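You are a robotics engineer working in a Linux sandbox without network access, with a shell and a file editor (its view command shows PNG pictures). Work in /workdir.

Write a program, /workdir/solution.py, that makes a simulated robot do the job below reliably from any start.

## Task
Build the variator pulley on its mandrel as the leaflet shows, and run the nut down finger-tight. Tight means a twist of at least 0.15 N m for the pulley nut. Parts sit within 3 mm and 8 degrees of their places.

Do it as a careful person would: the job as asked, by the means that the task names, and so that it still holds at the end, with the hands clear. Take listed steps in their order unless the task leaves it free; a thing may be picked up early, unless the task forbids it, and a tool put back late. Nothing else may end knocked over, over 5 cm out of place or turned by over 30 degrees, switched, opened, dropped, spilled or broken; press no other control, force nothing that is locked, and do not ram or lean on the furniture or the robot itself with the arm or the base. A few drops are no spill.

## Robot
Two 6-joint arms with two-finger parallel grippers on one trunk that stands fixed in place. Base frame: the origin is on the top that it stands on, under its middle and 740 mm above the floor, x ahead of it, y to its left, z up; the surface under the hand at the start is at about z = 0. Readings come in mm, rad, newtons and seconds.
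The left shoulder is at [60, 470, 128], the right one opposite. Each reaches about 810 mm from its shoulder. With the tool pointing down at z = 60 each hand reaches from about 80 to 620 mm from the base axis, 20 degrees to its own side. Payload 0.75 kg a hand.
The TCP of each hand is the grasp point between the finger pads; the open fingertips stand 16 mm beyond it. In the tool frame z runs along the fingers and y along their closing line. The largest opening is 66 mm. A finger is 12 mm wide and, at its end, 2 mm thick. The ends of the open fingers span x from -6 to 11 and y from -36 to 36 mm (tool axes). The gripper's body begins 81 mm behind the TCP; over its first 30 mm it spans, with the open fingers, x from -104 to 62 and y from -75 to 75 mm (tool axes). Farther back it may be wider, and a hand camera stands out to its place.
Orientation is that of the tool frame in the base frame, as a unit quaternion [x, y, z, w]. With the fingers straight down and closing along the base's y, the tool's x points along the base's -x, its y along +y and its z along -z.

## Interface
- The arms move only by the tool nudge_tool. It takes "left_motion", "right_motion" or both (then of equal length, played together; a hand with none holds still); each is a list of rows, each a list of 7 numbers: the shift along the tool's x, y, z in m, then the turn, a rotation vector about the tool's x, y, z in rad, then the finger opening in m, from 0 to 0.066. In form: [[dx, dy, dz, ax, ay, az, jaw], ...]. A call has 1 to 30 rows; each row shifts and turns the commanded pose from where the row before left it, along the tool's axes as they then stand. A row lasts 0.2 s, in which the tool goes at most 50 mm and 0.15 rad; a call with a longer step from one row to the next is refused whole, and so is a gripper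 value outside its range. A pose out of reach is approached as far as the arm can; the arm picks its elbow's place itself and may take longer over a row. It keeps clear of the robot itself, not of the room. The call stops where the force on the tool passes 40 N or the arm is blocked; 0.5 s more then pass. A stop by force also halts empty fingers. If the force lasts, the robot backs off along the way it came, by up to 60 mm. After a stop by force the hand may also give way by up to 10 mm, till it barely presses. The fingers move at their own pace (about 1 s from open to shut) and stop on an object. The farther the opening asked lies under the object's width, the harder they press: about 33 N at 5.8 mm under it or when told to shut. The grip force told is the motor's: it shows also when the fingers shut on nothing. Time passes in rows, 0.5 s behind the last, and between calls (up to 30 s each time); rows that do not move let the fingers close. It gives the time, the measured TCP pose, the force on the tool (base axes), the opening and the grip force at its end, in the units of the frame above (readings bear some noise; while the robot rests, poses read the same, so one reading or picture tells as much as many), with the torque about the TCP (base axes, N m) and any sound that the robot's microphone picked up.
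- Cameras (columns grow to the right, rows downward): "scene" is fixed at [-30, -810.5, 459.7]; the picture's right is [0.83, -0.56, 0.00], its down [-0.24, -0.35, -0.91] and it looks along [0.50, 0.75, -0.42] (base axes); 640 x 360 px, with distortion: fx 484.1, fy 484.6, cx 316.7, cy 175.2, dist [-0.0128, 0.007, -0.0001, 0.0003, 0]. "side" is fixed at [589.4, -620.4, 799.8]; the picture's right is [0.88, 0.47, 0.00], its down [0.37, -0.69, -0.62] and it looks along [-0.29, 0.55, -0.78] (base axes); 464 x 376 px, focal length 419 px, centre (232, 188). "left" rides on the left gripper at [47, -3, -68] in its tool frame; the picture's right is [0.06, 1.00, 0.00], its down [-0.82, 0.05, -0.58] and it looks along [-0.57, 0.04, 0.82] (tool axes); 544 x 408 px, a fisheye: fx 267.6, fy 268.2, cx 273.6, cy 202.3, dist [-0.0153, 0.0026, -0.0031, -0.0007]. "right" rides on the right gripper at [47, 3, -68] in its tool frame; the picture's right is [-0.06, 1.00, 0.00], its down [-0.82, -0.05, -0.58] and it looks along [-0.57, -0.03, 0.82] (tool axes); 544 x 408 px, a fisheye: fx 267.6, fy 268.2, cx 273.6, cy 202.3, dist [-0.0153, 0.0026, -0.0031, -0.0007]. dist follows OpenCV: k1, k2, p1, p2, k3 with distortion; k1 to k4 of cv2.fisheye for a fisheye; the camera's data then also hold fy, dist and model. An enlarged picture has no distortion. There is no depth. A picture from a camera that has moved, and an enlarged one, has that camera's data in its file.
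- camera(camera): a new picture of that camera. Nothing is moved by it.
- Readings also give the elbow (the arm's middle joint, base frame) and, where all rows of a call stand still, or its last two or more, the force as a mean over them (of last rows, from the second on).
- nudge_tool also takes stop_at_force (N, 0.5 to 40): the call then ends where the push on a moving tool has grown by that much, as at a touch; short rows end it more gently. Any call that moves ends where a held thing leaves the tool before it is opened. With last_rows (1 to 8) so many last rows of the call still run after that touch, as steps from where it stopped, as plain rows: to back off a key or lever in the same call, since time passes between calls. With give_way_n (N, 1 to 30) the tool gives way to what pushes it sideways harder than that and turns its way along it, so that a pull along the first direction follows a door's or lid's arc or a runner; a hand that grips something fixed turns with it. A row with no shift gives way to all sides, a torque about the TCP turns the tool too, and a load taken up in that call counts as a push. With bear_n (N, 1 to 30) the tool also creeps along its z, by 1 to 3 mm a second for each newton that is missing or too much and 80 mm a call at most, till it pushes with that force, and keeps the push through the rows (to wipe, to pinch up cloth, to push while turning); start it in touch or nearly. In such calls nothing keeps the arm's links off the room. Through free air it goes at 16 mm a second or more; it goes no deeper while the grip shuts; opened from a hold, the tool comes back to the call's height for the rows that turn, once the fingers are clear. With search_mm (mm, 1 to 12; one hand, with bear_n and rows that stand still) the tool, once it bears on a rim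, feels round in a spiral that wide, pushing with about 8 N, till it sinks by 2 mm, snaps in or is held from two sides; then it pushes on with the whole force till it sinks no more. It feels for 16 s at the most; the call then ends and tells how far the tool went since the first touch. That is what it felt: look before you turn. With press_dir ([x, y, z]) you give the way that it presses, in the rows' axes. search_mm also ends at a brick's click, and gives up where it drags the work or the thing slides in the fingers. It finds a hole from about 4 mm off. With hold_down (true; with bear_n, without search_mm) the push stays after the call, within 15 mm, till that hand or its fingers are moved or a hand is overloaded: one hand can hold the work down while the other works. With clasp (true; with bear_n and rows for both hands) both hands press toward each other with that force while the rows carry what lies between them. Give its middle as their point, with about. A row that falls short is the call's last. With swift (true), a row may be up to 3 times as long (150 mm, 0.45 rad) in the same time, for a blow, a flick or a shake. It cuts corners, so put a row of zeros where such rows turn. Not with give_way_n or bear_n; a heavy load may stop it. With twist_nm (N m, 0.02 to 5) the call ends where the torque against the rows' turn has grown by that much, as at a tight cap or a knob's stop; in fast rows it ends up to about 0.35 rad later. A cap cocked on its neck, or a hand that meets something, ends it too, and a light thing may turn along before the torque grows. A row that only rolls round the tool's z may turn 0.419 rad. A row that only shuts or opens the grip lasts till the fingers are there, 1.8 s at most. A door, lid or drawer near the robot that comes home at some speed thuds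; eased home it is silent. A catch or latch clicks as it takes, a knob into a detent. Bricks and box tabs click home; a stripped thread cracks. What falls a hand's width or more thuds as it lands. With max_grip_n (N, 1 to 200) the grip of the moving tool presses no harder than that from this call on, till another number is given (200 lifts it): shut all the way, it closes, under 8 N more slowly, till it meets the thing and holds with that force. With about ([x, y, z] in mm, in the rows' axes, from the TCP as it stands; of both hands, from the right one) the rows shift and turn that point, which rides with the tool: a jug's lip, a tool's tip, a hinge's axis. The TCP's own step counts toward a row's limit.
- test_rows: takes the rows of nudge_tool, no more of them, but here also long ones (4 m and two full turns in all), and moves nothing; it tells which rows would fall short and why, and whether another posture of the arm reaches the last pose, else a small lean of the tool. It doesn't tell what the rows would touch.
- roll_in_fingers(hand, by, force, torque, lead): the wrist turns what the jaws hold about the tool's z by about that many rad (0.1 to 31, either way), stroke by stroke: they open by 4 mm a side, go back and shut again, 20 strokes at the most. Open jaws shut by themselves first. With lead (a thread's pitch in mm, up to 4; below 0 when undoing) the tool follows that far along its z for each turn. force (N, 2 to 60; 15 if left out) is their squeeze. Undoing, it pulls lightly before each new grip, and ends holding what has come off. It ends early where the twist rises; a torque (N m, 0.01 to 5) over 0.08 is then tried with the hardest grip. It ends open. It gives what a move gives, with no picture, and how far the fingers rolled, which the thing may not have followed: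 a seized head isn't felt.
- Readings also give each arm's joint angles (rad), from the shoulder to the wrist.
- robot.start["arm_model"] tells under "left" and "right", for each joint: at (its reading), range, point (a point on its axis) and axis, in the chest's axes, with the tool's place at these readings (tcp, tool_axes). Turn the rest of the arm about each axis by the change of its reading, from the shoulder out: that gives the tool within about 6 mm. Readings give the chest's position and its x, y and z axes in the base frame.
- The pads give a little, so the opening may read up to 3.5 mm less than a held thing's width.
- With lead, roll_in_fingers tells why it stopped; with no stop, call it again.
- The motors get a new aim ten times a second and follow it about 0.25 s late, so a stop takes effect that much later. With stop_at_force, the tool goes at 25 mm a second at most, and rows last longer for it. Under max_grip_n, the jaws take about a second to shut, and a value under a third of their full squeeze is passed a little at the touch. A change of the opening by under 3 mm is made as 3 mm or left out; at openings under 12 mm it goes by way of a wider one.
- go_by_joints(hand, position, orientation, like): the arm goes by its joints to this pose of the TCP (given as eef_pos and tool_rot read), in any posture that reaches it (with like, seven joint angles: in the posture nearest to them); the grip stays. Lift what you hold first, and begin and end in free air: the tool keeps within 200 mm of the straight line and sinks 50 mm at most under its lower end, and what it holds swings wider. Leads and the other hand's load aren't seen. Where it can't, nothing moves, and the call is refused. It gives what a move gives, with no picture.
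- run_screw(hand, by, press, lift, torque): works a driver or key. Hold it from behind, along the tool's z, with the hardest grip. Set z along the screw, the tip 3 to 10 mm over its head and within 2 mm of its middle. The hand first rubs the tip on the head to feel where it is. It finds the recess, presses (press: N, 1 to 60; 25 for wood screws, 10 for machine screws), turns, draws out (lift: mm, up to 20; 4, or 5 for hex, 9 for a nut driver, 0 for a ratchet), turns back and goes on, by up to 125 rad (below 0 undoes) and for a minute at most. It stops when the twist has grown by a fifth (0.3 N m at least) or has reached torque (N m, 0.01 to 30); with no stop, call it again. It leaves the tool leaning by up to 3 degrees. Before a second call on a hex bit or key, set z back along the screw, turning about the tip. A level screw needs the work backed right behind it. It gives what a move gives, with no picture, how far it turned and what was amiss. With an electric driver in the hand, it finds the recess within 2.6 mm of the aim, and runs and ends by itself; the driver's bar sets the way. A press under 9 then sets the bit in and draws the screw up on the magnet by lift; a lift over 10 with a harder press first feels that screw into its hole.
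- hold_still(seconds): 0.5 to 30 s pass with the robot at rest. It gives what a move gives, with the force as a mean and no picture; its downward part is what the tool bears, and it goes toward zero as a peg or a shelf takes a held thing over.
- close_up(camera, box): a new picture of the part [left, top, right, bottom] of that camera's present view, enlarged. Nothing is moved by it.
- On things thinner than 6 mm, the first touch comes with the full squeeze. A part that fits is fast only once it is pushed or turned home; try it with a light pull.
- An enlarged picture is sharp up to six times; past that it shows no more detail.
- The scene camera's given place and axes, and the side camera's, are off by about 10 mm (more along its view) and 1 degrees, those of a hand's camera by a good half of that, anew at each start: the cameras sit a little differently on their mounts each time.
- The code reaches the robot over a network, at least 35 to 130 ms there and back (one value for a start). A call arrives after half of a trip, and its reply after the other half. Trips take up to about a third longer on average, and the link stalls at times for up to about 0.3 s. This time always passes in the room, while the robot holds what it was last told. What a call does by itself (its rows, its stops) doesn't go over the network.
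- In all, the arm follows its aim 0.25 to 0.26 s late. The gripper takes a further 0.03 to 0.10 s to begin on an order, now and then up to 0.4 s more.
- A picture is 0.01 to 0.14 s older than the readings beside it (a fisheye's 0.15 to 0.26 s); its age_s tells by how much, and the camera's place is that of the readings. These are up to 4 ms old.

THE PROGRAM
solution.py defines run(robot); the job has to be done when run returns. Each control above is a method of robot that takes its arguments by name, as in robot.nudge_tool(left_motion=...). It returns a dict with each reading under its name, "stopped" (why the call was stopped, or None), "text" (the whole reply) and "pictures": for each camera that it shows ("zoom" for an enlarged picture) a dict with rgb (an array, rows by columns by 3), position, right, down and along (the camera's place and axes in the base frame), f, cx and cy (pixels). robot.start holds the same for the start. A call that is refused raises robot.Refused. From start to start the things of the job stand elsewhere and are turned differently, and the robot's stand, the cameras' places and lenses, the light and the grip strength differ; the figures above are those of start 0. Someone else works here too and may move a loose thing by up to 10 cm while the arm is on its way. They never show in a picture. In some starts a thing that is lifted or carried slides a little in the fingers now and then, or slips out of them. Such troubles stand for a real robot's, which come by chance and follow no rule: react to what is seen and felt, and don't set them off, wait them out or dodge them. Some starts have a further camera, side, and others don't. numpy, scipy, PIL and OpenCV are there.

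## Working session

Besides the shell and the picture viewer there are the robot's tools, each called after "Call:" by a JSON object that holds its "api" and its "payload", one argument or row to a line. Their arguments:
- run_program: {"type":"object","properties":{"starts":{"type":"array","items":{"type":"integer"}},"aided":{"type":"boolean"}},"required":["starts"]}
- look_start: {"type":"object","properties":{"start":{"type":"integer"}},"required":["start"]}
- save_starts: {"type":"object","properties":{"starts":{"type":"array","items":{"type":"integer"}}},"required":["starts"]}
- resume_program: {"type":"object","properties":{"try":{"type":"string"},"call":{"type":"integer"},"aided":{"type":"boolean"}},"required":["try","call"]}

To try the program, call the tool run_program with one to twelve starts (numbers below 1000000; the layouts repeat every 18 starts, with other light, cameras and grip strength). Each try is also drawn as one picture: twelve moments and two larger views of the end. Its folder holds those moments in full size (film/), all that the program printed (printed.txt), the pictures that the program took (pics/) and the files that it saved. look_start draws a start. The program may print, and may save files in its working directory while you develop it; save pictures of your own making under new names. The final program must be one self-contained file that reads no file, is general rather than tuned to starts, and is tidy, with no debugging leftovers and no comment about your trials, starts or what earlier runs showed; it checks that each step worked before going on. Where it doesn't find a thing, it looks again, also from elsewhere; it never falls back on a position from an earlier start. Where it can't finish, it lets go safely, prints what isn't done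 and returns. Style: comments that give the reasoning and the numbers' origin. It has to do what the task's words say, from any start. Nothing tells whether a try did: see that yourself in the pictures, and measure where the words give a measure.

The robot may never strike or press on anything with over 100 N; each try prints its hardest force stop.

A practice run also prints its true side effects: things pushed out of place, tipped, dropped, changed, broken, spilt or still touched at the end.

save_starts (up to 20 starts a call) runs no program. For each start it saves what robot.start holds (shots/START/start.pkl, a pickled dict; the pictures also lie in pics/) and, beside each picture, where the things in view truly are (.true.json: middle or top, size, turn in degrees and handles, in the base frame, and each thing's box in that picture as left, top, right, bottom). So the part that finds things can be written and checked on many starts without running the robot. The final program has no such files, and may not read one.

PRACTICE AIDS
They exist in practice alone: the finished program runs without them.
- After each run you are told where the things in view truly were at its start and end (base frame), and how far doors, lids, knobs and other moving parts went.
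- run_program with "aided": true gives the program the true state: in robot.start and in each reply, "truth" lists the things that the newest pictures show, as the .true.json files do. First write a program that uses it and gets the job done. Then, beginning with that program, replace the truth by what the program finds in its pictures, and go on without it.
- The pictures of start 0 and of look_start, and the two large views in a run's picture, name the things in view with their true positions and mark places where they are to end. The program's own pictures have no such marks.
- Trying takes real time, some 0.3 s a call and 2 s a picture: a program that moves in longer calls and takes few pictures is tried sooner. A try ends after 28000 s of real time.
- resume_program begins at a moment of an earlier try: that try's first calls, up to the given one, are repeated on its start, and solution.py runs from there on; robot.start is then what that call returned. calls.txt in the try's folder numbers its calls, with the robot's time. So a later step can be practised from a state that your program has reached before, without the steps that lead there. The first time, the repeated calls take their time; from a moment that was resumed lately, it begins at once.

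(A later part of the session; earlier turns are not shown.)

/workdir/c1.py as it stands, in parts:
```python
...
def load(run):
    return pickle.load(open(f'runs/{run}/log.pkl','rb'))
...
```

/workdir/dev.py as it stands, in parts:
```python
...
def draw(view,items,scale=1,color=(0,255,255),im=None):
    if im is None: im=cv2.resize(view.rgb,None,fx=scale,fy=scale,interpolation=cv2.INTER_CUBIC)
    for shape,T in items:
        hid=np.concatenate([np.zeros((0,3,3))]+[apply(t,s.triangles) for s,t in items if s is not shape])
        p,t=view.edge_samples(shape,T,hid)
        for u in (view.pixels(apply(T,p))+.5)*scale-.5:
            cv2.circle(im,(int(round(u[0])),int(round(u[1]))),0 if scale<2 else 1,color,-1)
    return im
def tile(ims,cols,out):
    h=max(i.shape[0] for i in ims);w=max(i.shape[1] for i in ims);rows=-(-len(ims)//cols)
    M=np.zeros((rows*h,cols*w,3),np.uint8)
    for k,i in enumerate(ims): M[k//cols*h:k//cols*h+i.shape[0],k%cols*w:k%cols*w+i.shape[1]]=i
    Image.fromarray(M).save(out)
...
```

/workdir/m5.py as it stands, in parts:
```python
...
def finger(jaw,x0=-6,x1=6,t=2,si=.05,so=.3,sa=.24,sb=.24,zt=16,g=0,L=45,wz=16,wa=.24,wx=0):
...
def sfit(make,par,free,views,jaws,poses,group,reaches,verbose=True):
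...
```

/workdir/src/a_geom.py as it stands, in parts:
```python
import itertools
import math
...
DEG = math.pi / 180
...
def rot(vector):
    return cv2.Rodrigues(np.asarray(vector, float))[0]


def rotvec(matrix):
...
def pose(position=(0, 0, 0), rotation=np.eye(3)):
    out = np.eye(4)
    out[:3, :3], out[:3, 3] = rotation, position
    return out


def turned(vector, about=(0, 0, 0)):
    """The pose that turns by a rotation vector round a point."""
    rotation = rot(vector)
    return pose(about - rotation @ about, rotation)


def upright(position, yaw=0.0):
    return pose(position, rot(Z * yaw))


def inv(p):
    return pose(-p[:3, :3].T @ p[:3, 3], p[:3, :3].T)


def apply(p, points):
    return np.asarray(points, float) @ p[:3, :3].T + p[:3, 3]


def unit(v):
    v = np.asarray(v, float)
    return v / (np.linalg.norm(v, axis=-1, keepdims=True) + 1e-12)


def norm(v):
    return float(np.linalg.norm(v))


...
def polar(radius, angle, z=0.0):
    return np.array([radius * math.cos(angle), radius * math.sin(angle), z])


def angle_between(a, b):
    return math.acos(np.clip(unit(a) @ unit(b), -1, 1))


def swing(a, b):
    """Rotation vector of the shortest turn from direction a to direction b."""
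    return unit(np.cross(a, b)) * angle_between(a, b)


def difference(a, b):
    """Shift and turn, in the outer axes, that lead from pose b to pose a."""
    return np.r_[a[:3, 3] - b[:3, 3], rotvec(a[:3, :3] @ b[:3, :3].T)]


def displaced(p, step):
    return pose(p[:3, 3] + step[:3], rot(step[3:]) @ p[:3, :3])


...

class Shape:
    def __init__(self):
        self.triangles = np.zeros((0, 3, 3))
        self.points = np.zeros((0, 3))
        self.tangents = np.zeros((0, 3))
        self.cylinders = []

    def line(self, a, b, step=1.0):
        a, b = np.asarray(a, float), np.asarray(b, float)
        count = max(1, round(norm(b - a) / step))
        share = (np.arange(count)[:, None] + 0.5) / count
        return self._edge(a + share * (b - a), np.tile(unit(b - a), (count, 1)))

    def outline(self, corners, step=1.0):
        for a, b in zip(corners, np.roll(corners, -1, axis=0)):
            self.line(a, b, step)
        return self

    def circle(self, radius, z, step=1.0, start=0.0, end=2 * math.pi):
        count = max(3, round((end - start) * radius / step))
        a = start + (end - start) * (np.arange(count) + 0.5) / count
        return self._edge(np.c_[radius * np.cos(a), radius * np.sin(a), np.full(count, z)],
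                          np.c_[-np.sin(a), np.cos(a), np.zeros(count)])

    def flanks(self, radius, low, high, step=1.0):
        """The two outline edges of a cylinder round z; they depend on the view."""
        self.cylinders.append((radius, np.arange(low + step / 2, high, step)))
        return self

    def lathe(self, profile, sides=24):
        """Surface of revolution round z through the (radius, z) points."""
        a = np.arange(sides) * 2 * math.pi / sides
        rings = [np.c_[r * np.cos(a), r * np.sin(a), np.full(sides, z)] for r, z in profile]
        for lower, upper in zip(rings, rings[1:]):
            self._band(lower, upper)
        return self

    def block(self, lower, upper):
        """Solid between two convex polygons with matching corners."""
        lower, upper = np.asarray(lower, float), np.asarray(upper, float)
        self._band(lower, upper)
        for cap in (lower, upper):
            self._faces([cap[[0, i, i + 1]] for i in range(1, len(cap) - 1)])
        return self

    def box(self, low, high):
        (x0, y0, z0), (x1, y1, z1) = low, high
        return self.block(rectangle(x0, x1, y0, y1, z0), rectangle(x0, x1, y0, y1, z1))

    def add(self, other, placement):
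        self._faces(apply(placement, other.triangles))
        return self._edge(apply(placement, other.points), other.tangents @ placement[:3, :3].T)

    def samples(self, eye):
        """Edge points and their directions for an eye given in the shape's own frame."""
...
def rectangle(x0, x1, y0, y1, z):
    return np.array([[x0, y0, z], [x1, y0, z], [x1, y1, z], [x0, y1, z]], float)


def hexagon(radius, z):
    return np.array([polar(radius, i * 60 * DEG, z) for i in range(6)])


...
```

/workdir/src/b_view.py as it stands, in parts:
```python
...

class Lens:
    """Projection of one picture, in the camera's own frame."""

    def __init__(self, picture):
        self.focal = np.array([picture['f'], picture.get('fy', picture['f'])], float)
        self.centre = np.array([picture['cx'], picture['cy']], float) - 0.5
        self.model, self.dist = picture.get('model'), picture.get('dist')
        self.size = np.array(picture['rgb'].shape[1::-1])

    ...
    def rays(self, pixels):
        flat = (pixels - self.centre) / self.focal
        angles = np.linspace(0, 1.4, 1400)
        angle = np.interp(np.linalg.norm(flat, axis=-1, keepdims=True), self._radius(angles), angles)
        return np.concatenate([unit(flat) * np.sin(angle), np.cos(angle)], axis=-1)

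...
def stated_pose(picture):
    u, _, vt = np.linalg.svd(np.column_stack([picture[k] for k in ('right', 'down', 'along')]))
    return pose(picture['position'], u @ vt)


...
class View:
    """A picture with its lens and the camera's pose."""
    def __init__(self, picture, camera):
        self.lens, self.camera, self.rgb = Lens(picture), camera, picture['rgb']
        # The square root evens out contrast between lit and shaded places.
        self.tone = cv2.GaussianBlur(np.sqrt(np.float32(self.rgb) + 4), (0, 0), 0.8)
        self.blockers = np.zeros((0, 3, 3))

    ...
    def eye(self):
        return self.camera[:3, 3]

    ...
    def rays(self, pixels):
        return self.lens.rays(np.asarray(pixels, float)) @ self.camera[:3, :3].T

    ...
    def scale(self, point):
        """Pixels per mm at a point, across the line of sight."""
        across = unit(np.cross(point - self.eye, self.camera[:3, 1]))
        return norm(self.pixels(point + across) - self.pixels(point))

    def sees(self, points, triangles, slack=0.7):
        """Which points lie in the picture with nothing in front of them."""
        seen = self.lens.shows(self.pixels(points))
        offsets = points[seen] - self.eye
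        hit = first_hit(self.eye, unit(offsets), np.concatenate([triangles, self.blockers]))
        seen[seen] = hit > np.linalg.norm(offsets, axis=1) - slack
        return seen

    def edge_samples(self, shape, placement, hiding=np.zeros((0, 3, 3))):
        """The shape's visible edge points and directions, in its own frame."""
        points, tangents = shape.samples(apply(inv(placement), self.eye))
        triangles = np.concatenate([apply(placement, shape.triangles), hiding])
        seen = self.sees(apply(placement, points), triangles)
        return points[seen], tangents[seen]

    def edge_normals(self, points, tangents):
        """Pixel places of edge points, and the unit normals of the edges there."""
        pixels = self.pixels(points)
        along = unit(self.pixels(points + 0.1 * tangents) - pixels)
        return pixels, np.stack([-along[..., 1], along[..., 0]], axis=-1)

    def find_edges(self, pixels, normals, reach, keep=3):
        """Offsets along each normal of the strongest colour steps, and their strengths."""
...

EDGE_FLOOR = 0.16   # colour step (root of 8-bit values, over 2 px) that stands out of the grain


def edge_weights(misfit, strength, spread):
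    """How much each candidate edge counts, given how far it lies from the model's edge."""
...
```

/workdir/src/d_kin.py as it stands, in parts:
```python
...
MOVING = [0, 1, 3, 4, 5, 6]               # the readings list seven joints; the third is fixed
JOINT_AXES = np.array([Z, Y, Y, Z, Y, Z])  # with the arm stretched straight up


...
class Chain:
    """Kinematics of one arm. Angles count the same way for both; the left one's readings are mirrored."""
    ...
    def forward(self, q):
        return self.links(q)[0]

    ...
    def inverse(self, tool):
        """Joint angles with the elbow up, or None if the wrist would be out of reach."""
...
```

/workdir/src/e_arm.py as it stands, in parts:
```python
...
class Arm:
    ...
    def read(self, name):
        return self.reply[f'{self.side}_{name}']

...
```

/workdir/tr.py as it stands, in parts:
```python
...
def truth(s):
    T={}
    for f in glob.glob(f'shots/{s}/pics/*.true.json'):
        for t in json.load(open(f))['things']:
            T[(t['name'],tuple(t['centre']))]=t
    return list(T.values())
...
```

```bash
cd /workdir && python3 - <<'E'
s=open('src/b_view.py').read()
i=s.index('EDGE_FLOOR = 0.16')
s=s[:i].rstrip()+'''

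    @functools.cached_property
    def edge_maps(self):
        """For each of eight directions, how clear an edge lies near each place (at half size)."""
        small = cv2.resize(self.tone, None, fx=0.5, fy=0.5, interpolation=cv2.INTER_AREA)
        gx, gy = (cv2.Sobel(small, -1, a, 1 - a) / 4 for a in (1, 0))
        maps = []
        for angle in np.arange(8) * math.pi / 8:
            c, s = math.cos(angle), math.sin(angle)
            clear = np.linalg.norm(c * gx + s * gy, axis=2) - 1.5 * np.linalg.norm(s * gx - c * gy, axis=2)
            clear = cv2.dilate(np.maximum(clear - EDGE_FLOOR, 0), np.ones((3, 3)))
            maps.append(clear / (clear + 4 * EDGE_FLOOR))
        return np.array(maps)

    def slide(self, shape, placement, reach, hiding=NOTHING):
        """Shift a shape across the view, by up to reach mm, to where its edges agree best."""
        points, tangents = self.edge_samples(shape, placement, hiding, most=160)
        if len(points) < 12:
            return 0.0, placement
        pixels, normals = self.edge_normals(points, tangents)
        middle = points.mean(axis=0)
        r = math.ceil(reach * self.scale(middle) / 2)
        maps = np.pad(self.edge_maps, ((0, 0), (r, r + 1), (r, r + 1)))
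        kinds = np.round(np.arctan2(normals[:, 1], normals[:, 0]) * 8 / math.pi).astype(int) % 8
        score = sum(maps[kind, v:v + 2 * r + 1, u:u + 2 * r + 1]
                    for kind, (u, v) in zip(kinds, np.int32(pixels / 2 + 0.25)))
        score = cv2.GaussianBlur(score / len(points), (0, 0), 0.8)
        shift = 2.0 * (np.array(np.unravel_index(score.argmax(), score.shape))[::-1] - r)
        moved = self.eye + self.rays(self.pixels(middle) + shift) * norm(middle - self.eye)
        return float(score.max()), pose(moved - middle) @ placement


def edge_weights(misfit, strength, spread):
    """How much each candidate edge counts, given how far it lies from the model's edge."""
    like = np.minimum(strength / (4 * EDGE_FLOOR), 1) * np.exp(-0.5 * (misfit / spread) ** 2)
    return like / (like.sum(axis=1, keepdims=True) + 0.15)


Fit = collections.namedtuple('Fit', 'pose match information')


def fit_edges(sights, start, spread, frame=None, expected=None, reaches=(8, 5, 3, 2)):
    """Move a pose till the shape's edges lie on the pictures' edges.

    sights: (view, shape, triangles that hide it) for each picture.
    spread: how far the pose may be from the expected one, in mm along and degrees round
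    the axes of frame (by default the base's axes through the shape's origin).
    match is the share of the visible edges that were found.
    """
    expected = start if expected is None else expected
    frame = pose(start[:3, 3]) if frame is None else frame
    prior = np.diag(1 / (np.array(spread) * [1, 1, 1, DEG, DEG, DEG]) ** 2)
    current, match, information = start, 0.0, np.zeros((6, 6))
    for reach in reaches:
        found = []
        for view, shape, hiding in sights:
            points, tangents = view.edge_samples(shape, current, hiding)
            if len(points) >= 12:
                pixels, normals = view.edge_normals(points, tangents)
                across = unit(np.cross(tangents, points - view.eye))
                gain = np.sum((view.pixels(points + 0.1 * across) - pixels) * normals, axis=1) / 0.1
                slope = across * gain[:, None] @ frame[:3, :3]
                # Neighbouring samples share their errors: the shape is good to about 0.06 mm, an edge
                # to half a pixel, and a picture is worth some forty independent samples.
                trust = min(1, 40 / len(points)) / (0.5 ** 2 + (0.06 * gain) ** 2)
                found.append((np.c_[slope, np.cross(apply(inv(frame), points), slope)], trust,
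                              *view.find_edges(pixels, normals, reach)))
        if not found:
            return Fit(start, 0.0, np.zeros((6, 6)))
        jacobian, trust, offsets, strengths = (np.concatenate(column) for column in zip(*found))
        so_far = difference(inv(frame) @ current @ inv(expected) @ frame, np.eye(4))
        step = np.zeros(6)
        for share in (2, 2, 3, 3, 4, 4):
            weights = edge_weights(offsets - (jacobian @ step)[:, None], strengths, max(reach / share, 0.8))
            information = jacobian.T @ (jacobian * (trust * weights.sum(axis=1))[:, None])
            step = np.linalg.solve(information + prior,
                                   jacobian.T @ (trust * np.sum(weights * offsets, axis=1)) - prior @ so_far)
        match = float(weights.sum(axis=1).mean())
        current = frame @ pose(step[:3], rot(step[3:])) @ inv(frame) @ current
    return Fit(current, match, information)
'''
s=s.replace('''    def edge_samples(self, shape, placement, hiding=np.zeros((0, 3, 3))):
        """The shape's visible edge points and directions, in its own frame."""
        points, tangents = shape.samples(apply(inv(placement), self.eye))
        triangles = np.concatenate([apply(placement, shape.triangles), hiding])
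        seen = self.sees(apply(placement, points), triangles)
        return points[seen], tangents[seen]
''','''    def edge_samples(self, shape, placement, hiding=NOTHING, most=1500):
        """The shape's visible edge points and their directions."""
        points, tangents = shape.samples(apply(inv(placement), self.eye))
        chosen = slice(None, None, math.ceil(len(points) / most))
        points, tangents = apply(placement, points[chosen]), tangents[chosen] @ placement[:3, :3].T
        seen = self.sees(points, np.concatenate([apply(placement, shape.triangles), hiding]))
        seen &= np.abs(np.sum(unit(points - self.eye) * tangents, axis=1)) < 0.985
        return points[seen], tangents[seen]
''')
s=s.replace("self.blockers = np.zeros((0, 3, 3))","self.blockers = NOTHING")
s=s.replace('''class Lens:''','''EDGE_FLOOR = 0.16   # colour step (root of 8-bit values, over 2 px) that stands out of the grain


class Lens:''')
open('src/b_view.py','w').write(s)
s=open('src/a_geom.py').read()
s=s.replace('import itertools','import collections\nimport functools\nimport itertools').replace('''class Shape:
    def __init__(self):
        self.triangles = np.zeros((0, 3, 3))''','''NOTHING = np.zeros((0, 3, 3))


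class Shape:
    def __init__(self):
        self.triangles = NOTHING''')
open('src/a_geom.py','w').write(s)
s=open('dev.py').read()
s=s.replace("view.pixels(apply(T,p))+.5","view.pixels(p)+.5")
open('dev.py','w').write(s)
E
cat > m6.py <<'E'
from m5 import *
import time
par.update(x0=-5.5,x1=5.5,t=1.6,si=.1,so=.44,sa=.27,sb=.27)
V=[];jaws=[];poses=[];group=[];noms=[];keys=[]
for run in ['006_start0','006_start5','006_start10']:
    st,log=pickle.load(open(f'runs/{run}/log.pkl','rb'))
    for h in('left','right'):
        R=[r for n,k,r in log if n=='close_up' and k['box']==[160,90,384,300] and k['camera']==h]
        mount=inv(pose(st[h+'_eef_pos'],Rotation.from_quat(st[h+'_tool_rot']).as_matrix()))@stated_pose(st['pictures'][h]); mount[:3,3]=(47,2.8 if h=='right' else -2.8,-68)
        vs=[View(r['pictures']['zoom'],mount) for r in R]; js=[r[h+'_grip_width'] for r in R]
        t=time.time(); ax=unit(np.array([0,0,16])-mount[:3,3])
        c=sorted([vs[1].slide(finger(js[1],**par),pose(ax*d),14) for d in range(-12,13,2)],key=lambda x:-x[0])
        f=max([fit_edges([(v,finger(j,**par),NOTHING) for v,j in zip(vs,js)],T,[8,8,8,1,1,1],expected=np.eye(4),reaches=(12,8,5,3,2)) for s,T in c[:3]],key=lambda f:f.match)
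        print(run,h,np.array([x[0] for x in c[:4]]),round(f.match,2),f.pose[:3,3],rotvec(f.pose)/DEG,round(time.time()-t,1))
        V+=vs;jaws+=js;group+=[len(poses)]*3;poses.append(f.pose);noms.append(mount);keys.append((run,h))
par,poses=sfit(finger,par,['x1','t','si','so','sa','sb','g','wz','wa','wx'],V,jaws,poses,group,[8,6,4,3,3,2,2])
for T in poses: print(T[:3,3],rotvec(T)/DEG)
pickle.dump((par,{k:inv(T)@m for k,T,m in zip(keys,poses,noms)}),open('old/fingers.pkl','wb'))
tile([draw(V[i],[(finger(jaws[i],**par),poses[group[i]])],1,im=(255*(V[i].rgb/255.)**.5).astype(np.uint8))[130:] for i in(1,2,5,7,11,16)],3,'v/a.png')
E
OMP_NUM_THREADS=1 python3 m6.py
```

```text
006_start0 left [0.48 0.48 0.45 0.39] 0.64 [ 0.32 -1.18 -2.97] [0.42 3.04 0.43] 1.0
006_start0 right [0.49 0.46 0.45 0.45] 0.66 [ 1.33 -6.13  2.99] [-0.11  4.28 -0.19] 0.9
006_start5 left [0.46 0.45 0.43 0.43] 0.67 [ 8.34 -4.35 -4.41] [-0.03  4.31  0.45] 0.8
006_start5 right [0.51 0.5  0.48 0.43] 0.68 [-2.35 -0.97  5.56] [-0.28  3.8   0.21] 0.7
006_start10 left [0.48 0.47 0.45 0.44] 0.75 [-6.29 -3.45  5.19] [0.44 3.89 0.32] 0.7
006_start10 right [0.54 0.51 0.48 0.43] 0.7 [-1.53 -1.44  3.95] [0.3  3.54 0.11] 0.7
match 0.78 rms 0.47 {'x1': (4.609, 0.02), 't': (1.605, 0.024), 'si': (0.1, 0.0), 'so': (0.454, 0.001), 'sa': (0.284, 0.001), 'sb': (0.274, 0.001), 'g': (-0.138, 0.008), 'wz': (17.662, 0.044), 'wa': (0.279, 0.001), 'wx': (-0.492, 0.028)}
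[ 1.22 -1.24 -3.21] [0.25 3.53 0.24]
[ 2.23 -6.04  2.66] [ 0.07  4.91 -0.  ]
[ 9.24 -4.35 -4.66] [-0.04  4.49  0.51]
[-1.44 -0.92  5.27] [-0.2   4.26  0.31]
[-5.37 -3.45  4.92] [0.41 4.2  0.31]
[-0.64 -1.43  3.73] [0.3  3.78 0.11]
```

View /workdir/v/a.png

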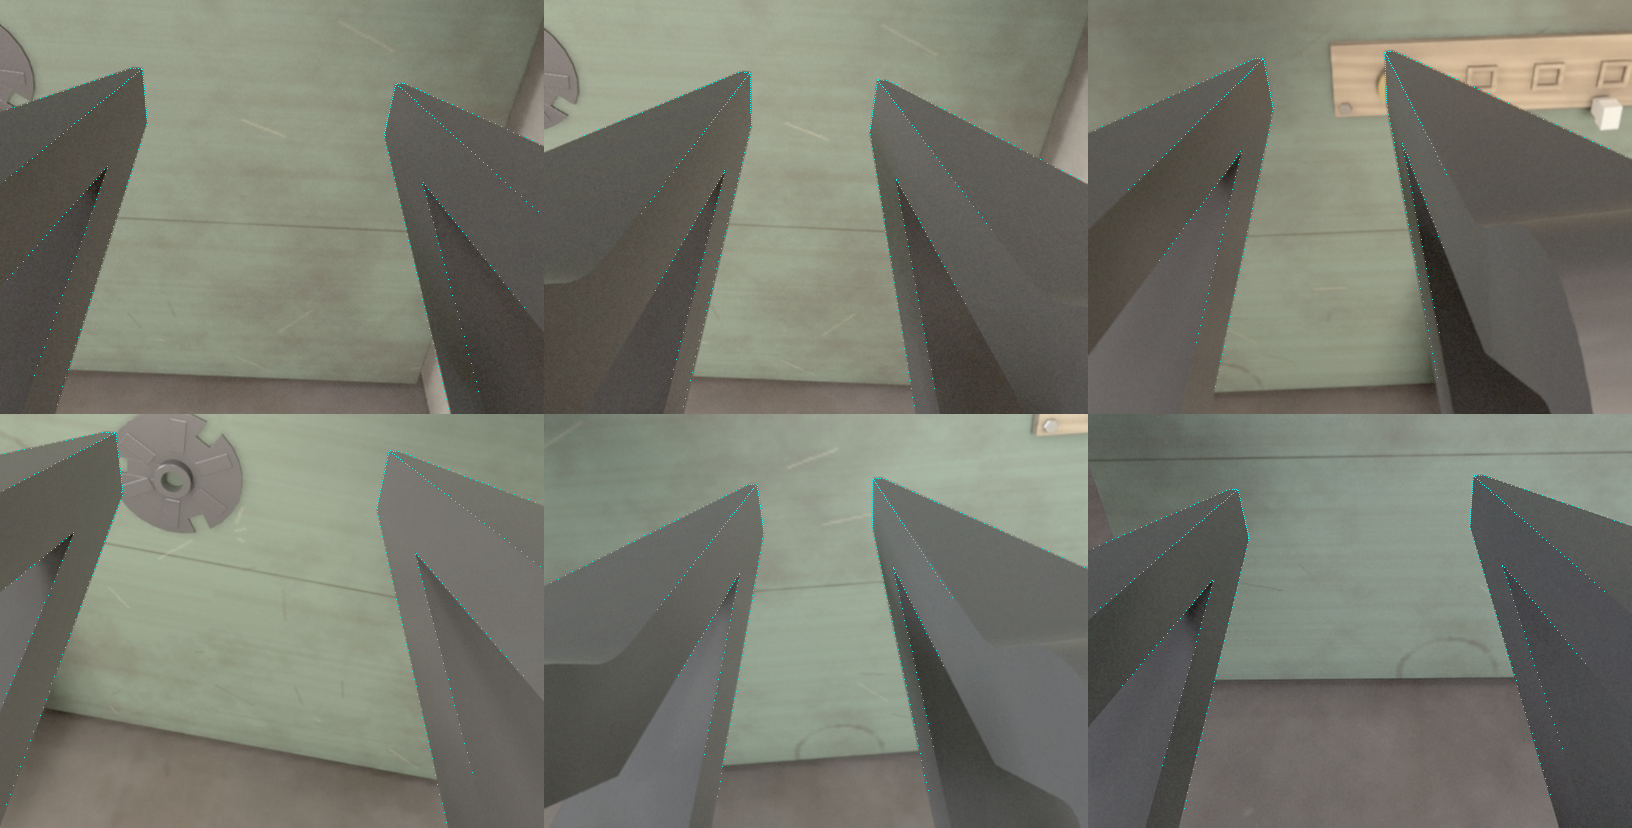

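```bash
cd /workdir && cat > c5.py <<'E'
from dev import *
from scipy.optimize import least_squares
par,FM=pickle.load(open('old/fingers.pkl','rb'))
for run in ['006_start0','006_start5','006_start10']:
    st,out=pickle.load(open(f'old/cal_{run}.pkl','rb')); H=['left','right']; K={h:Chain(st,h) for h in H}
    D=[(o[0],np.array(o[1][o[0]+'_joint angles'])[MOVING]*K[o[0]].signs,inv(o[2])@o[3]) for o in out if o[4]>.72]
    nom={}
    for h in H:
        m=inv(pose(st[h+'_eef_pos'],Rotation.from_quat(st[h+'_tool_rot']).as_matrix()))@stated_pose(st['pictures'][h]); m[:3,3]=(47,2.8 if h=='right' else -2.8,-68); nom[h]=m
    M0=[o[3] for o in out if o[4]>.72][0]
    def un(x): return {h:(x[12*i:12*i+6],displaced(nom[h],x[12*i+6:12*i+12])) for i,h in enumerate(H)},upright((x[24],x[25],0),x[26])
    def res(x):
        A,M=un(x); r=[difference(K[h].forward(q+A[h][0])@A[h][1]@S@pose(Z*45),M@pose(Z*45))/[.6,.6,.6,.0035,.0035,.0035] for h,q,S in D]
        return np.r_[np.concatenate(r),x[:24]/np.tile([.01,.01,.01,.04,.04,.04,5,5,5,.01,.01,.01],2)]
    s=least_squares(res,np.r_[np.zeros(24),M0[:2,3],0],loss='soft_l1',x_scale='jac'); A,M=un(s.x)
    print(run,len(D),s.fun[:-24].reshape(-1,6).std(0)*[.6,.6,.6,.2,.2,.2],s.x[24:26],s.x[26]/DEG)
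    for h in H:
        F=A[h][1]@inv(FM[run,h]); print('  ',h,'off',A[h][0]/DEG,'mount',difference(A[h][1],nom[h])/[1,1,1,DEG,DEG,DEG],'tip',apply(F,(-.45,0,16)),rotvec(F)/DEG)
E
OMP_NUM_THREADS=1 python3 c5.py
```

```text
006_start0 43 [0.41 0.5  1.05 0.14 0.1  0.07] [ 392.58 -112.22] -0.6107404734421841
   left off [-0.08 -0.42  1.01 -1.25 -2.03  0.54] mount [-1.29  2.39  1.02 -0.79  0.36  0.01] tip [ 0.96  2.18 14.06] [-0.54  3.89  0.23]
   right off [-1.04 -0.04 -0.63  1.65  0.9  -1.83] mount [ 1.29  5.76 -0.94 -0.07 -0.71 -0.13] tip [ 3.34 -0.09 17.16] [ 0.    4.2  -0.14]
006_start5 31 [1.39 2.63 3.83 0.6  0.33 0.1 ] [349.58  37.94] -0.7622705138659531
   left off [ 1.01 -1.    1.55 -4.26 -3.21 -3.69] mount [-8.87  5.51  4.48 -0.01 -0.37 -0.16] tip [ 0.66  1.29 15.57] [-0.05  4.12  0.34]
   right off [-1.12 -0.47  1.23  1.79 -1.93 -0.6 ] mount [ 3.73  0.99 -5.96  0.14 -0.19 -0.05] tip [ 2.74 -0.05 15.13] [-0.06  4.07  0.27]
006_start10 44 [0.39 0.51 0.68 0.12 0.06 0.06] [239.21  93.07] 0.8818699406253598
   left off [ 0.5  -0.03 -0.    0.84  1.52 -3.82] mount [ 8.44  2.71 -5.53 -0.43 -0.18 -0.16] tip [ 3.52 -0.04 15.22] [-0.02  4.02  0.14]
   right off [ 1.28  0.03  0.19 -0.82 -2.65 -1.89] mount [ 3.38  1.2  -6.14 -0.25  0.24 -0.1 ] tip [ 3.71  0.15 13.8 ] [ 0.06  4.02 -0.  ]
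```

```bash
cd /workdir && cat > src/c_parts.py <<'E'


# --------------------------------------------------------------------------
# The things, as measured from enlarged pictures. A part has z along its axis
# (or up, as it is built in) and its origin at the middle of its foot.
# --------------------------------------------------------------------------

SEAT_Z = 44.4          # top of the fixed face's cone, on which the bush stands
TIP_Z = 101.9          # end of the mandrel's thread
BUSH_HEIGHT = 33.0
PLATE_HEIGHT = 10.6
WASHER_HEIGHT = 3.0
RIB_TOP = 38.0         # above the sliding face's foot, like its rim
TIP = pose((3.3, 0, 16), rot(Y * 4.05 * DEG))   # middle of the fingers' ends, and their lean, in the tool


def mandrel_shape():
    shape = Shape().box((-64, -74, 0), (64, 74, 9.6))
    bolt = Shape().block(hexagon(4.2, 10), hexagon(4.2, 13.5)).outline(hexagon(4.2, 13.5), 1.4)
    for sx, sy in itertools.product((-1, 1), repeat=2):
        shape.add(bolt, upright((sx * 53, sy * 63, 0), 90 * DEG))
    for side in (-1, 1):
        shape.line((side * 64.6, -62, 9.3), (side * 64.6, 62, 9.3), 3)
        shape.line((-52, side * 74.8, 9.3), (52, side * 74.8, 9.3), 3)
    shape.lathe([(0, 29.3), (56, 29.3), (56, 32.2), (40, 36.2), (6.85, SEAT_Z)], 32)
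    shape.lathe([(6.85, SEAT_Z), (6.85, 86.6), (5.95, 87.6), (5.95, 100.4), (4.9, TIP_Z), (0, TIP_Z)], 16)
    shape.circle(56, 32.2, 2.5).circle(56, 29.3, 5).circle(6.85, SEAT_Z).circle(4.9, TIP_Z, 0.6)
    return shape.flanks(6.85, 46, 86).flanks(5.95, 89, 100, 0.7)


def bush_shape():
    h = BUSH_HEIGHT
    shape = Shape().lathe([(7.05, 0), (9.2, 0), (10, 0.9), (10, h - 0.9), (9.2, h), (7.05, h), (7.05, 0)])
    for rim, end in ((0.9, 0), (h - 0.9, h)):
        shape.circle(10, rim, 0.7).circle(9.2, end, 0.7).circle(7.05, end, 0.5)
    return shape.flanks(10, 1, h - 1, 0.5)


def face_shape():
    """The sliding face, with a rib on x and the roller channels at 30, 90, ... degrees."""
    shape = Shape().lathe([(14, 0), (56, 10), (56, 12.6), (48, 12.6), (48, RIB_TOP), (44.6, RIB_TOP),
                           (44.6, 18.2), (17.6, 12)], 36)
    shape.lathe([(17.6, 12), (17.6, 24.2), (14, 24.2), (14, 31.2), (11.2, 31.2), (10.16, 30.2), (10.16, 0), (14, 0)])
    shape.circle(56, 12.6, 3).circle(48, RIB_TOP, 2).circle(44.6, RIB_TOP, 2)
    shape.circle(14, 31.2).circle(11.2, 31.2).circle(17.6, 24.2, 2).circle(14, 24.2, 2)

    def wedge(channel, z):
        half = (43.3 - 2 * channel) * math.tan(30 * DEG)
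        return np.array([(2 * channel, 0, z), (43.3, -half, z), (43.3, half, z)])

    wall = Shape().block(wedge(7.62, 12), wedge(7.62, 21.2)).block(wedge(8.62, 21.2), wedge(8.62, 22.2))
    point, left, right = wedge(8.62, 22.2)
    wall.line(point, left, 1.5).line(point, right, 1.5)
    rib = Shape().box((36.4, -2, 22.2), (44.6, 2, 36.1))
    rib.block(rectangle(36.4, 44.6, -2, 2, 36.1), rectangle(36.4, 44.6, -1.07, 1.07, RIB_TOP))
    rib.line((36.4, -1.07, RIB_TOP), (36.4, 1.07, RIB_TOP), 0.4)
    for side in (-1, 1):
        rib.line((36.4, side * 2, 36.1), (44.6, side * 2, 36.1), 0.7)
        rib.line((36.4, side * 1.07, RIB_TOP), (44.6, side * 1.07, RIB_TOP), 0.7)
        rib.line((36.4, side * 2, 22.2), (36.4, side * 2, 36.1), 0.7)
    for i in range(6):
        shape.add(wall, turned(Z * i * 60 * DEG))
    for i in range(3):
        shape.add(rib, turned(Z * i * 120 * DEG))
    return shape


def plate_shape():
    """The ramp plate, with a notch on x."""
    radius, thick, half, bottom = 43.7, 2.5, 5.73, 31.2
    gap, mouth = math.asin(half / radius), math.sqrt(radius ** 2 - half ** 2)
    sector = np.array([polar(radius, a) for a in np.linspace(gap, 120 * DEG - gap, 10)]
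                      + [polar(9, 90 * DEG - 9.5 * DEG), polar(9, 30 * DEG + 9.5 * DEG)])
    third = Shape().block(sector, sector + Z * thick).box((7.15, -half, 0), (bottom, half, thick))
    third.circle(radius, thick, 1.5, gap, 120 * DEG - gap).circle(radius, 0, 3, gap, 120 * DEG - gap)
    for z in (0, thick):
        third.line((bottom, -half, z), (bottom, half, z), 0.7)
        for side in (-1, 1):
            third.line((bottom, side * half, z), (mouth, side * half, z), 0.7)
    pad = Shape().box((17.5, -5.1, thick), (38.7, 5.1, 3.9)).outline(rectangle(17.5, 38.7, -5.1, 5.1, 3.9), 3)
    shape = Shape().lathe([(12, 0), (12, PLATE_HEIGHT), (7.15, PLATE_HEIGHT), (7.15, 0)])
    for i in range(3):
        shape.add(third, turned(Z * i * 120 * DEG))
    for i in range(6):
        shape.add(pad, turned(Z * (30 + i * 60) * DEG))
    return shape.circle(12, PLATE_HEIGHT, 0.7).circle(7.15, PLATE_HEIGHT, 0.5).circle(12, thick)


def roller_shape():
    """A roller, with its origin in its middle."""
    shape = Shape().lathe([(0, -7), (8.2, -7), (9, -6.2), (9, 6.2), (8.2, 7), (0, 7)], 20).flanks(9, -6, 6, 0.35)
    for end in (-1, 1):
        shape.circle(9, end * 6.2, 0.7).circle(8.2, end * 7, 0.7).circle(6.6, end * 7.1).circle(3, end * 7.1)
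    return shape


def guide_shape():
    """A slide guide: a head 11 x 16 on two legs, with the slot for the rib open toward x."""
    shape = Shape().box((-5.5, -8, 13), (5.5, 8, 20)).box((-5.5, -8, 10), (-1.5, 8, 13))
    shape.box((-5.5, -5.1, 1.9), (-1.5, 5.1, 10)).box((-5.5, -4.1, 0), (-1.5, 4.1, 1.9))
    shape.outline(rectangle(-5.5, 5.5, -8, 8, 20), 0.5)
    edges = [((-5.5, -4.1, 0), (-5.5, 4.1, 0))]
    for s in (-1, 1):
        shape.box((-1.5, s * 2.28, 10), (5.5, s * 8, 13)).box((-1.5, s * 2.28, 1.9), (5.5, s * 5.1, 10))
        edges += [((-5.5, s * 8, 10), (5.5, s * 8, 10)), ((-5.5, s * 4.1, 0), (5.5, s * 4.1, 0)),
                  ((5.5, s * 2.28, 1.9), (5.5, s * 2.28, 13)), ((5.5, s * 2.28, 13), (5.5, 0, 13))]
        for x in (-5.5, 5.5):
            edges += [((x, s * 8, 10), (x, s * 8, 20)), ((x, s * 8, 10), (x, s * 5.1, 10)),
                      ((x, s * 5.1, 10), (x, s * 5.1, 1.9)), ((x, s * 5.1, 1.9), (x, s * 4.1, 0))]
    for a, b in edges:
        shape.line(a, b, 0.5)
    return shape


def washer_shape():
    h = WASHER_HEIGHT
    shape = Shape().lathe([(6.13, 0), (15, 0), (15, h), (6.13, h), (6.13, 0)])
    for z in (0, h):
        shape.circle(15, z, 0.6).circle(6.13, z, 0.6)
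    return shape


def nut_shape():
    """The flange nut, with corners on x and flats 19 mm apart across y."""
    shape = Shape().lathe([(6.14, 14), (6.14, 0), (12.5, 0), (12.5, 2.1), (9.5, 2.1)])
    shape.block(hexagon(10.95, 2.1), hexagon(10.95, 13.9)).outline(hexagon(10.6, 14), 0.5)
    for corner in hexagon(10.95, 0):
        shape.line(corner + Z * 2.1, corner + Z * 13.5, 0.7)
    shape.outline(hexagon(10.95, 2.1)).circle(12.5, 2.1, 0.7).circle(12.5, 0, 0.7)
    return shape.circle(6.14, 14, 0.5).circle(6.14, 0, 0.5)


def leaflet_shape():
    """The leaflet: an A3 sheet that leans back, with its origin in the middle of its foot."""
    shape = Shape()
    for low in np.arange(0, 1, 0.05):
        shape.block(rectangle(134 * low, 193, -210, 210, 265 * low),
                    rectangle(134 * (low + 0.05), 193, -210, 210, 265 * (low + 0.05)))
    return shape.outline(np.array([(0, -210, 0), (0, 210, 0), (134, 210, 265), (134, -210, 265)]), 6)


def finger_ring(opening, side, back):
    """Corners of a finger's cross-section so far behind its end. The pads part a little toward the hand."""
    half, inner = 5.05 + 0.28 * back, opening / 2 - 0.14 + 0.1 * back
    return apply(TIP, rectangle(-half, half, side * inner, side * (inner + 1.6 + 0.354 * back), -back))


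def fingers_shape(opening):
    shape = Shape()
    for side in (-1, 1):
        end, middle = finger_ring(opening, side, 0), finger_ring(opening, side, 45)
        shape.block(end, finger_ring(opening, side, 70)).outline(end, 0.4)
        for a, b in zip(end, middle):
            shape.line(a, b)
        window = finger_ring(opening, side, 17.7)[:2].mean(axis=0)   # point of the opening in the pad
        for share in (0.285, 0.715):
            shape.line(window, middle[0] + (middle[1] - middle[0]) * share)
    return shape


def turns(count):
    return [turned(Z * i * 2 * math.pi / count) for i in range(count)]


class Kind:
    """What is known of one sort of part.

    grips: (point between the fingers' ends, closing direction, width), in the part's frame.
    rests: the directions in the part that can point up when it lies still; the first is as built in.
    order: in how many turns round its z it looks the same (0 if it is round).
    ends: whether it is the same with its ends swapped.
    """

    def __init__(self, name, count, shape, grips, rests, order, ends=False):
        self.name, self.count, self.shape, self.order = name, count, shape, order
        self.grips = [(np.array(point, float), closing, width) for point, closing, width in grips]
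        self.rests = [unit(up) for up in rests]
        self.corners = np.unique(shape.triangles.reshape(-1, 3).round(2), axis=0)
        self.middle = Z * (self.corners[:, 2].min() + self.corners[:, 2].max()) / 2
        self.radius = float(np.linalg.norm(self.corners - self.middle, axis=1).max())
        self.swaps = [np.eye(4)] + [turned(Y * math.pi, self.middle)] * ends

    def resting(self, up, place, yaw):
        """The pose with that direction up and the part's middle over a place on the ground."""
        rotation = rot(Z * yaw) @ (rot(swing(up, Z)) if up[2] > -0.99 else rot(Y * math.pi))
        height = -((self.corners - self.middle) @ rotation[2]).min()
        return pose(place + Z * height - rotation @ self.middle, rotation)


def round_grips(z, width):
    return [(Z * z, polar(1, i * 15 * DEG), width) for i in range(12)]


# The fingers' ends go where they stay 2 mm or more above whatever the part stands on or in.
BUSH = Kind('steel bush', 1, bush_shape(), round_grips(22, 20), [Z, X], 0, ends=True)
FACE = Kind('sliding face', 1, face_shape(), round_grips(26.7, 28), [Z], 3)
ROLLER = Kind('roller', 6, roller_shape(), [((0, 0, 0), Z, 14)] + round_grips(0, 18), [X, Z], 0, ends=True)
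PLATE = Kind('ramp plate', 1, plate_shape(), round_grips(6, 24), [Z], 3)
GUIDE = Kind('slide guide', 3, guide_shape(), [((0, 0, 14.5), Y, 16), ((0, 0, 14.5), X, 11)],
             [Z, X, -X, (0, 1, 0.36), (0, -1, 0.36), -Z], 1)
WASHER = Kind('washer', 1, washer_shape(), round_grips(0.3, 30), [Z], 0, ends=True)
NUT = Kind('nut', 1, nut_shape(), [(Z * 6.5, polar(1, (30 + i * 60) * DEG), 19) for i in range(3)] + round_grips(3, 25),
           [Z, (0, 1, -0.21), -Z], 6)
KINDS = [BUSH, FACE, ROLLER, PLATE, GUIDE, WASHER, NUT]
MANDREL, LEAFLET = mandrel_shape(), leaflet_shape()
E
python3 - <<'E'
s=open('src/d_kin.py').read()
s=s.replace("JOINT_AXES = np.array([Z, Y, Y, Z, Y, Z])  # with the arm stretched straight up\n","LEAST_BEND = 0.36   # rad; a straighter elbow's friction reads as a force near the robot's 40 N stop\n")
s+='''
    def reaching(self, tool):
        """Joint angles that put the TCP there, leaning the tool outward if the arm is too short otherwise."""
        upper = norm(self.upper)
        longest = math.sqrt(upper ** 2 + self.lower ** 2 + 2 * upper * self.lower * math.cos(LEAST_BEND))
        out = tool[:3, 3] - self.shoulder
        cosine = (out @ out + self.hand ** 2 - longest ** 2) / (2 * norm(out) * self.hand)
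        if cosine > 1:
            return None
        lean = angle_between(tool[:3, 2], out) - math.acos(max(cosine, -1))
        if lean > 0:
            tool = turned(unit(np.cross(tool[:3, 2], out)) * lean, tool[:3, 3]) @ tool
        return self.inverse(tool)

    def allows(self, q, margin=0.12):
        """Whether the angles are within range, with room for the readings' offsets."""
        return q is not None and bool(np.all((q > self.limits[:, 0] + margin) & (q < self.limits[:, 1] - margin)))
'''
open('src/d_kin.py','w').write(s)
E
python3 - <<'E'
from dev import *
for k in KINDS: print(k.name,len(k.shape.triangles),len(k.shape.points),k.radius)
# leaflet size from start pictures
ims=[]
for s in (0,3,9,12):
    st=pickle.load(open(f'shots/{s}/start.pkl','rb'))
    from tr import truth
    t=[t for t in truth(s) if t['name']=='leaflet'][0]
    T=upright((*t['centre'][:2],0),(t['yaw']+90)*DEG)@pose((-96.5,0,0))
    v=View(st['pictures']['side'],stated_pose(st['pictures']['side']))
    ims.append(draw(v,[(LEAFLET,T)],1.5,(255,0,0)))
tile(ims,2,'v/a.png')
E
```

```text
steel bush 288 524 18.89471354638646
sliding face 1008 1184 56.722217869191255
roller 200 430 10.928952374312919
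ramp plate 384 933 44.02502129471376
slide guide 96 450 13.937359864766353
washer 192 442 15.07959548529071
nut 212 666 14.330087229322787
```

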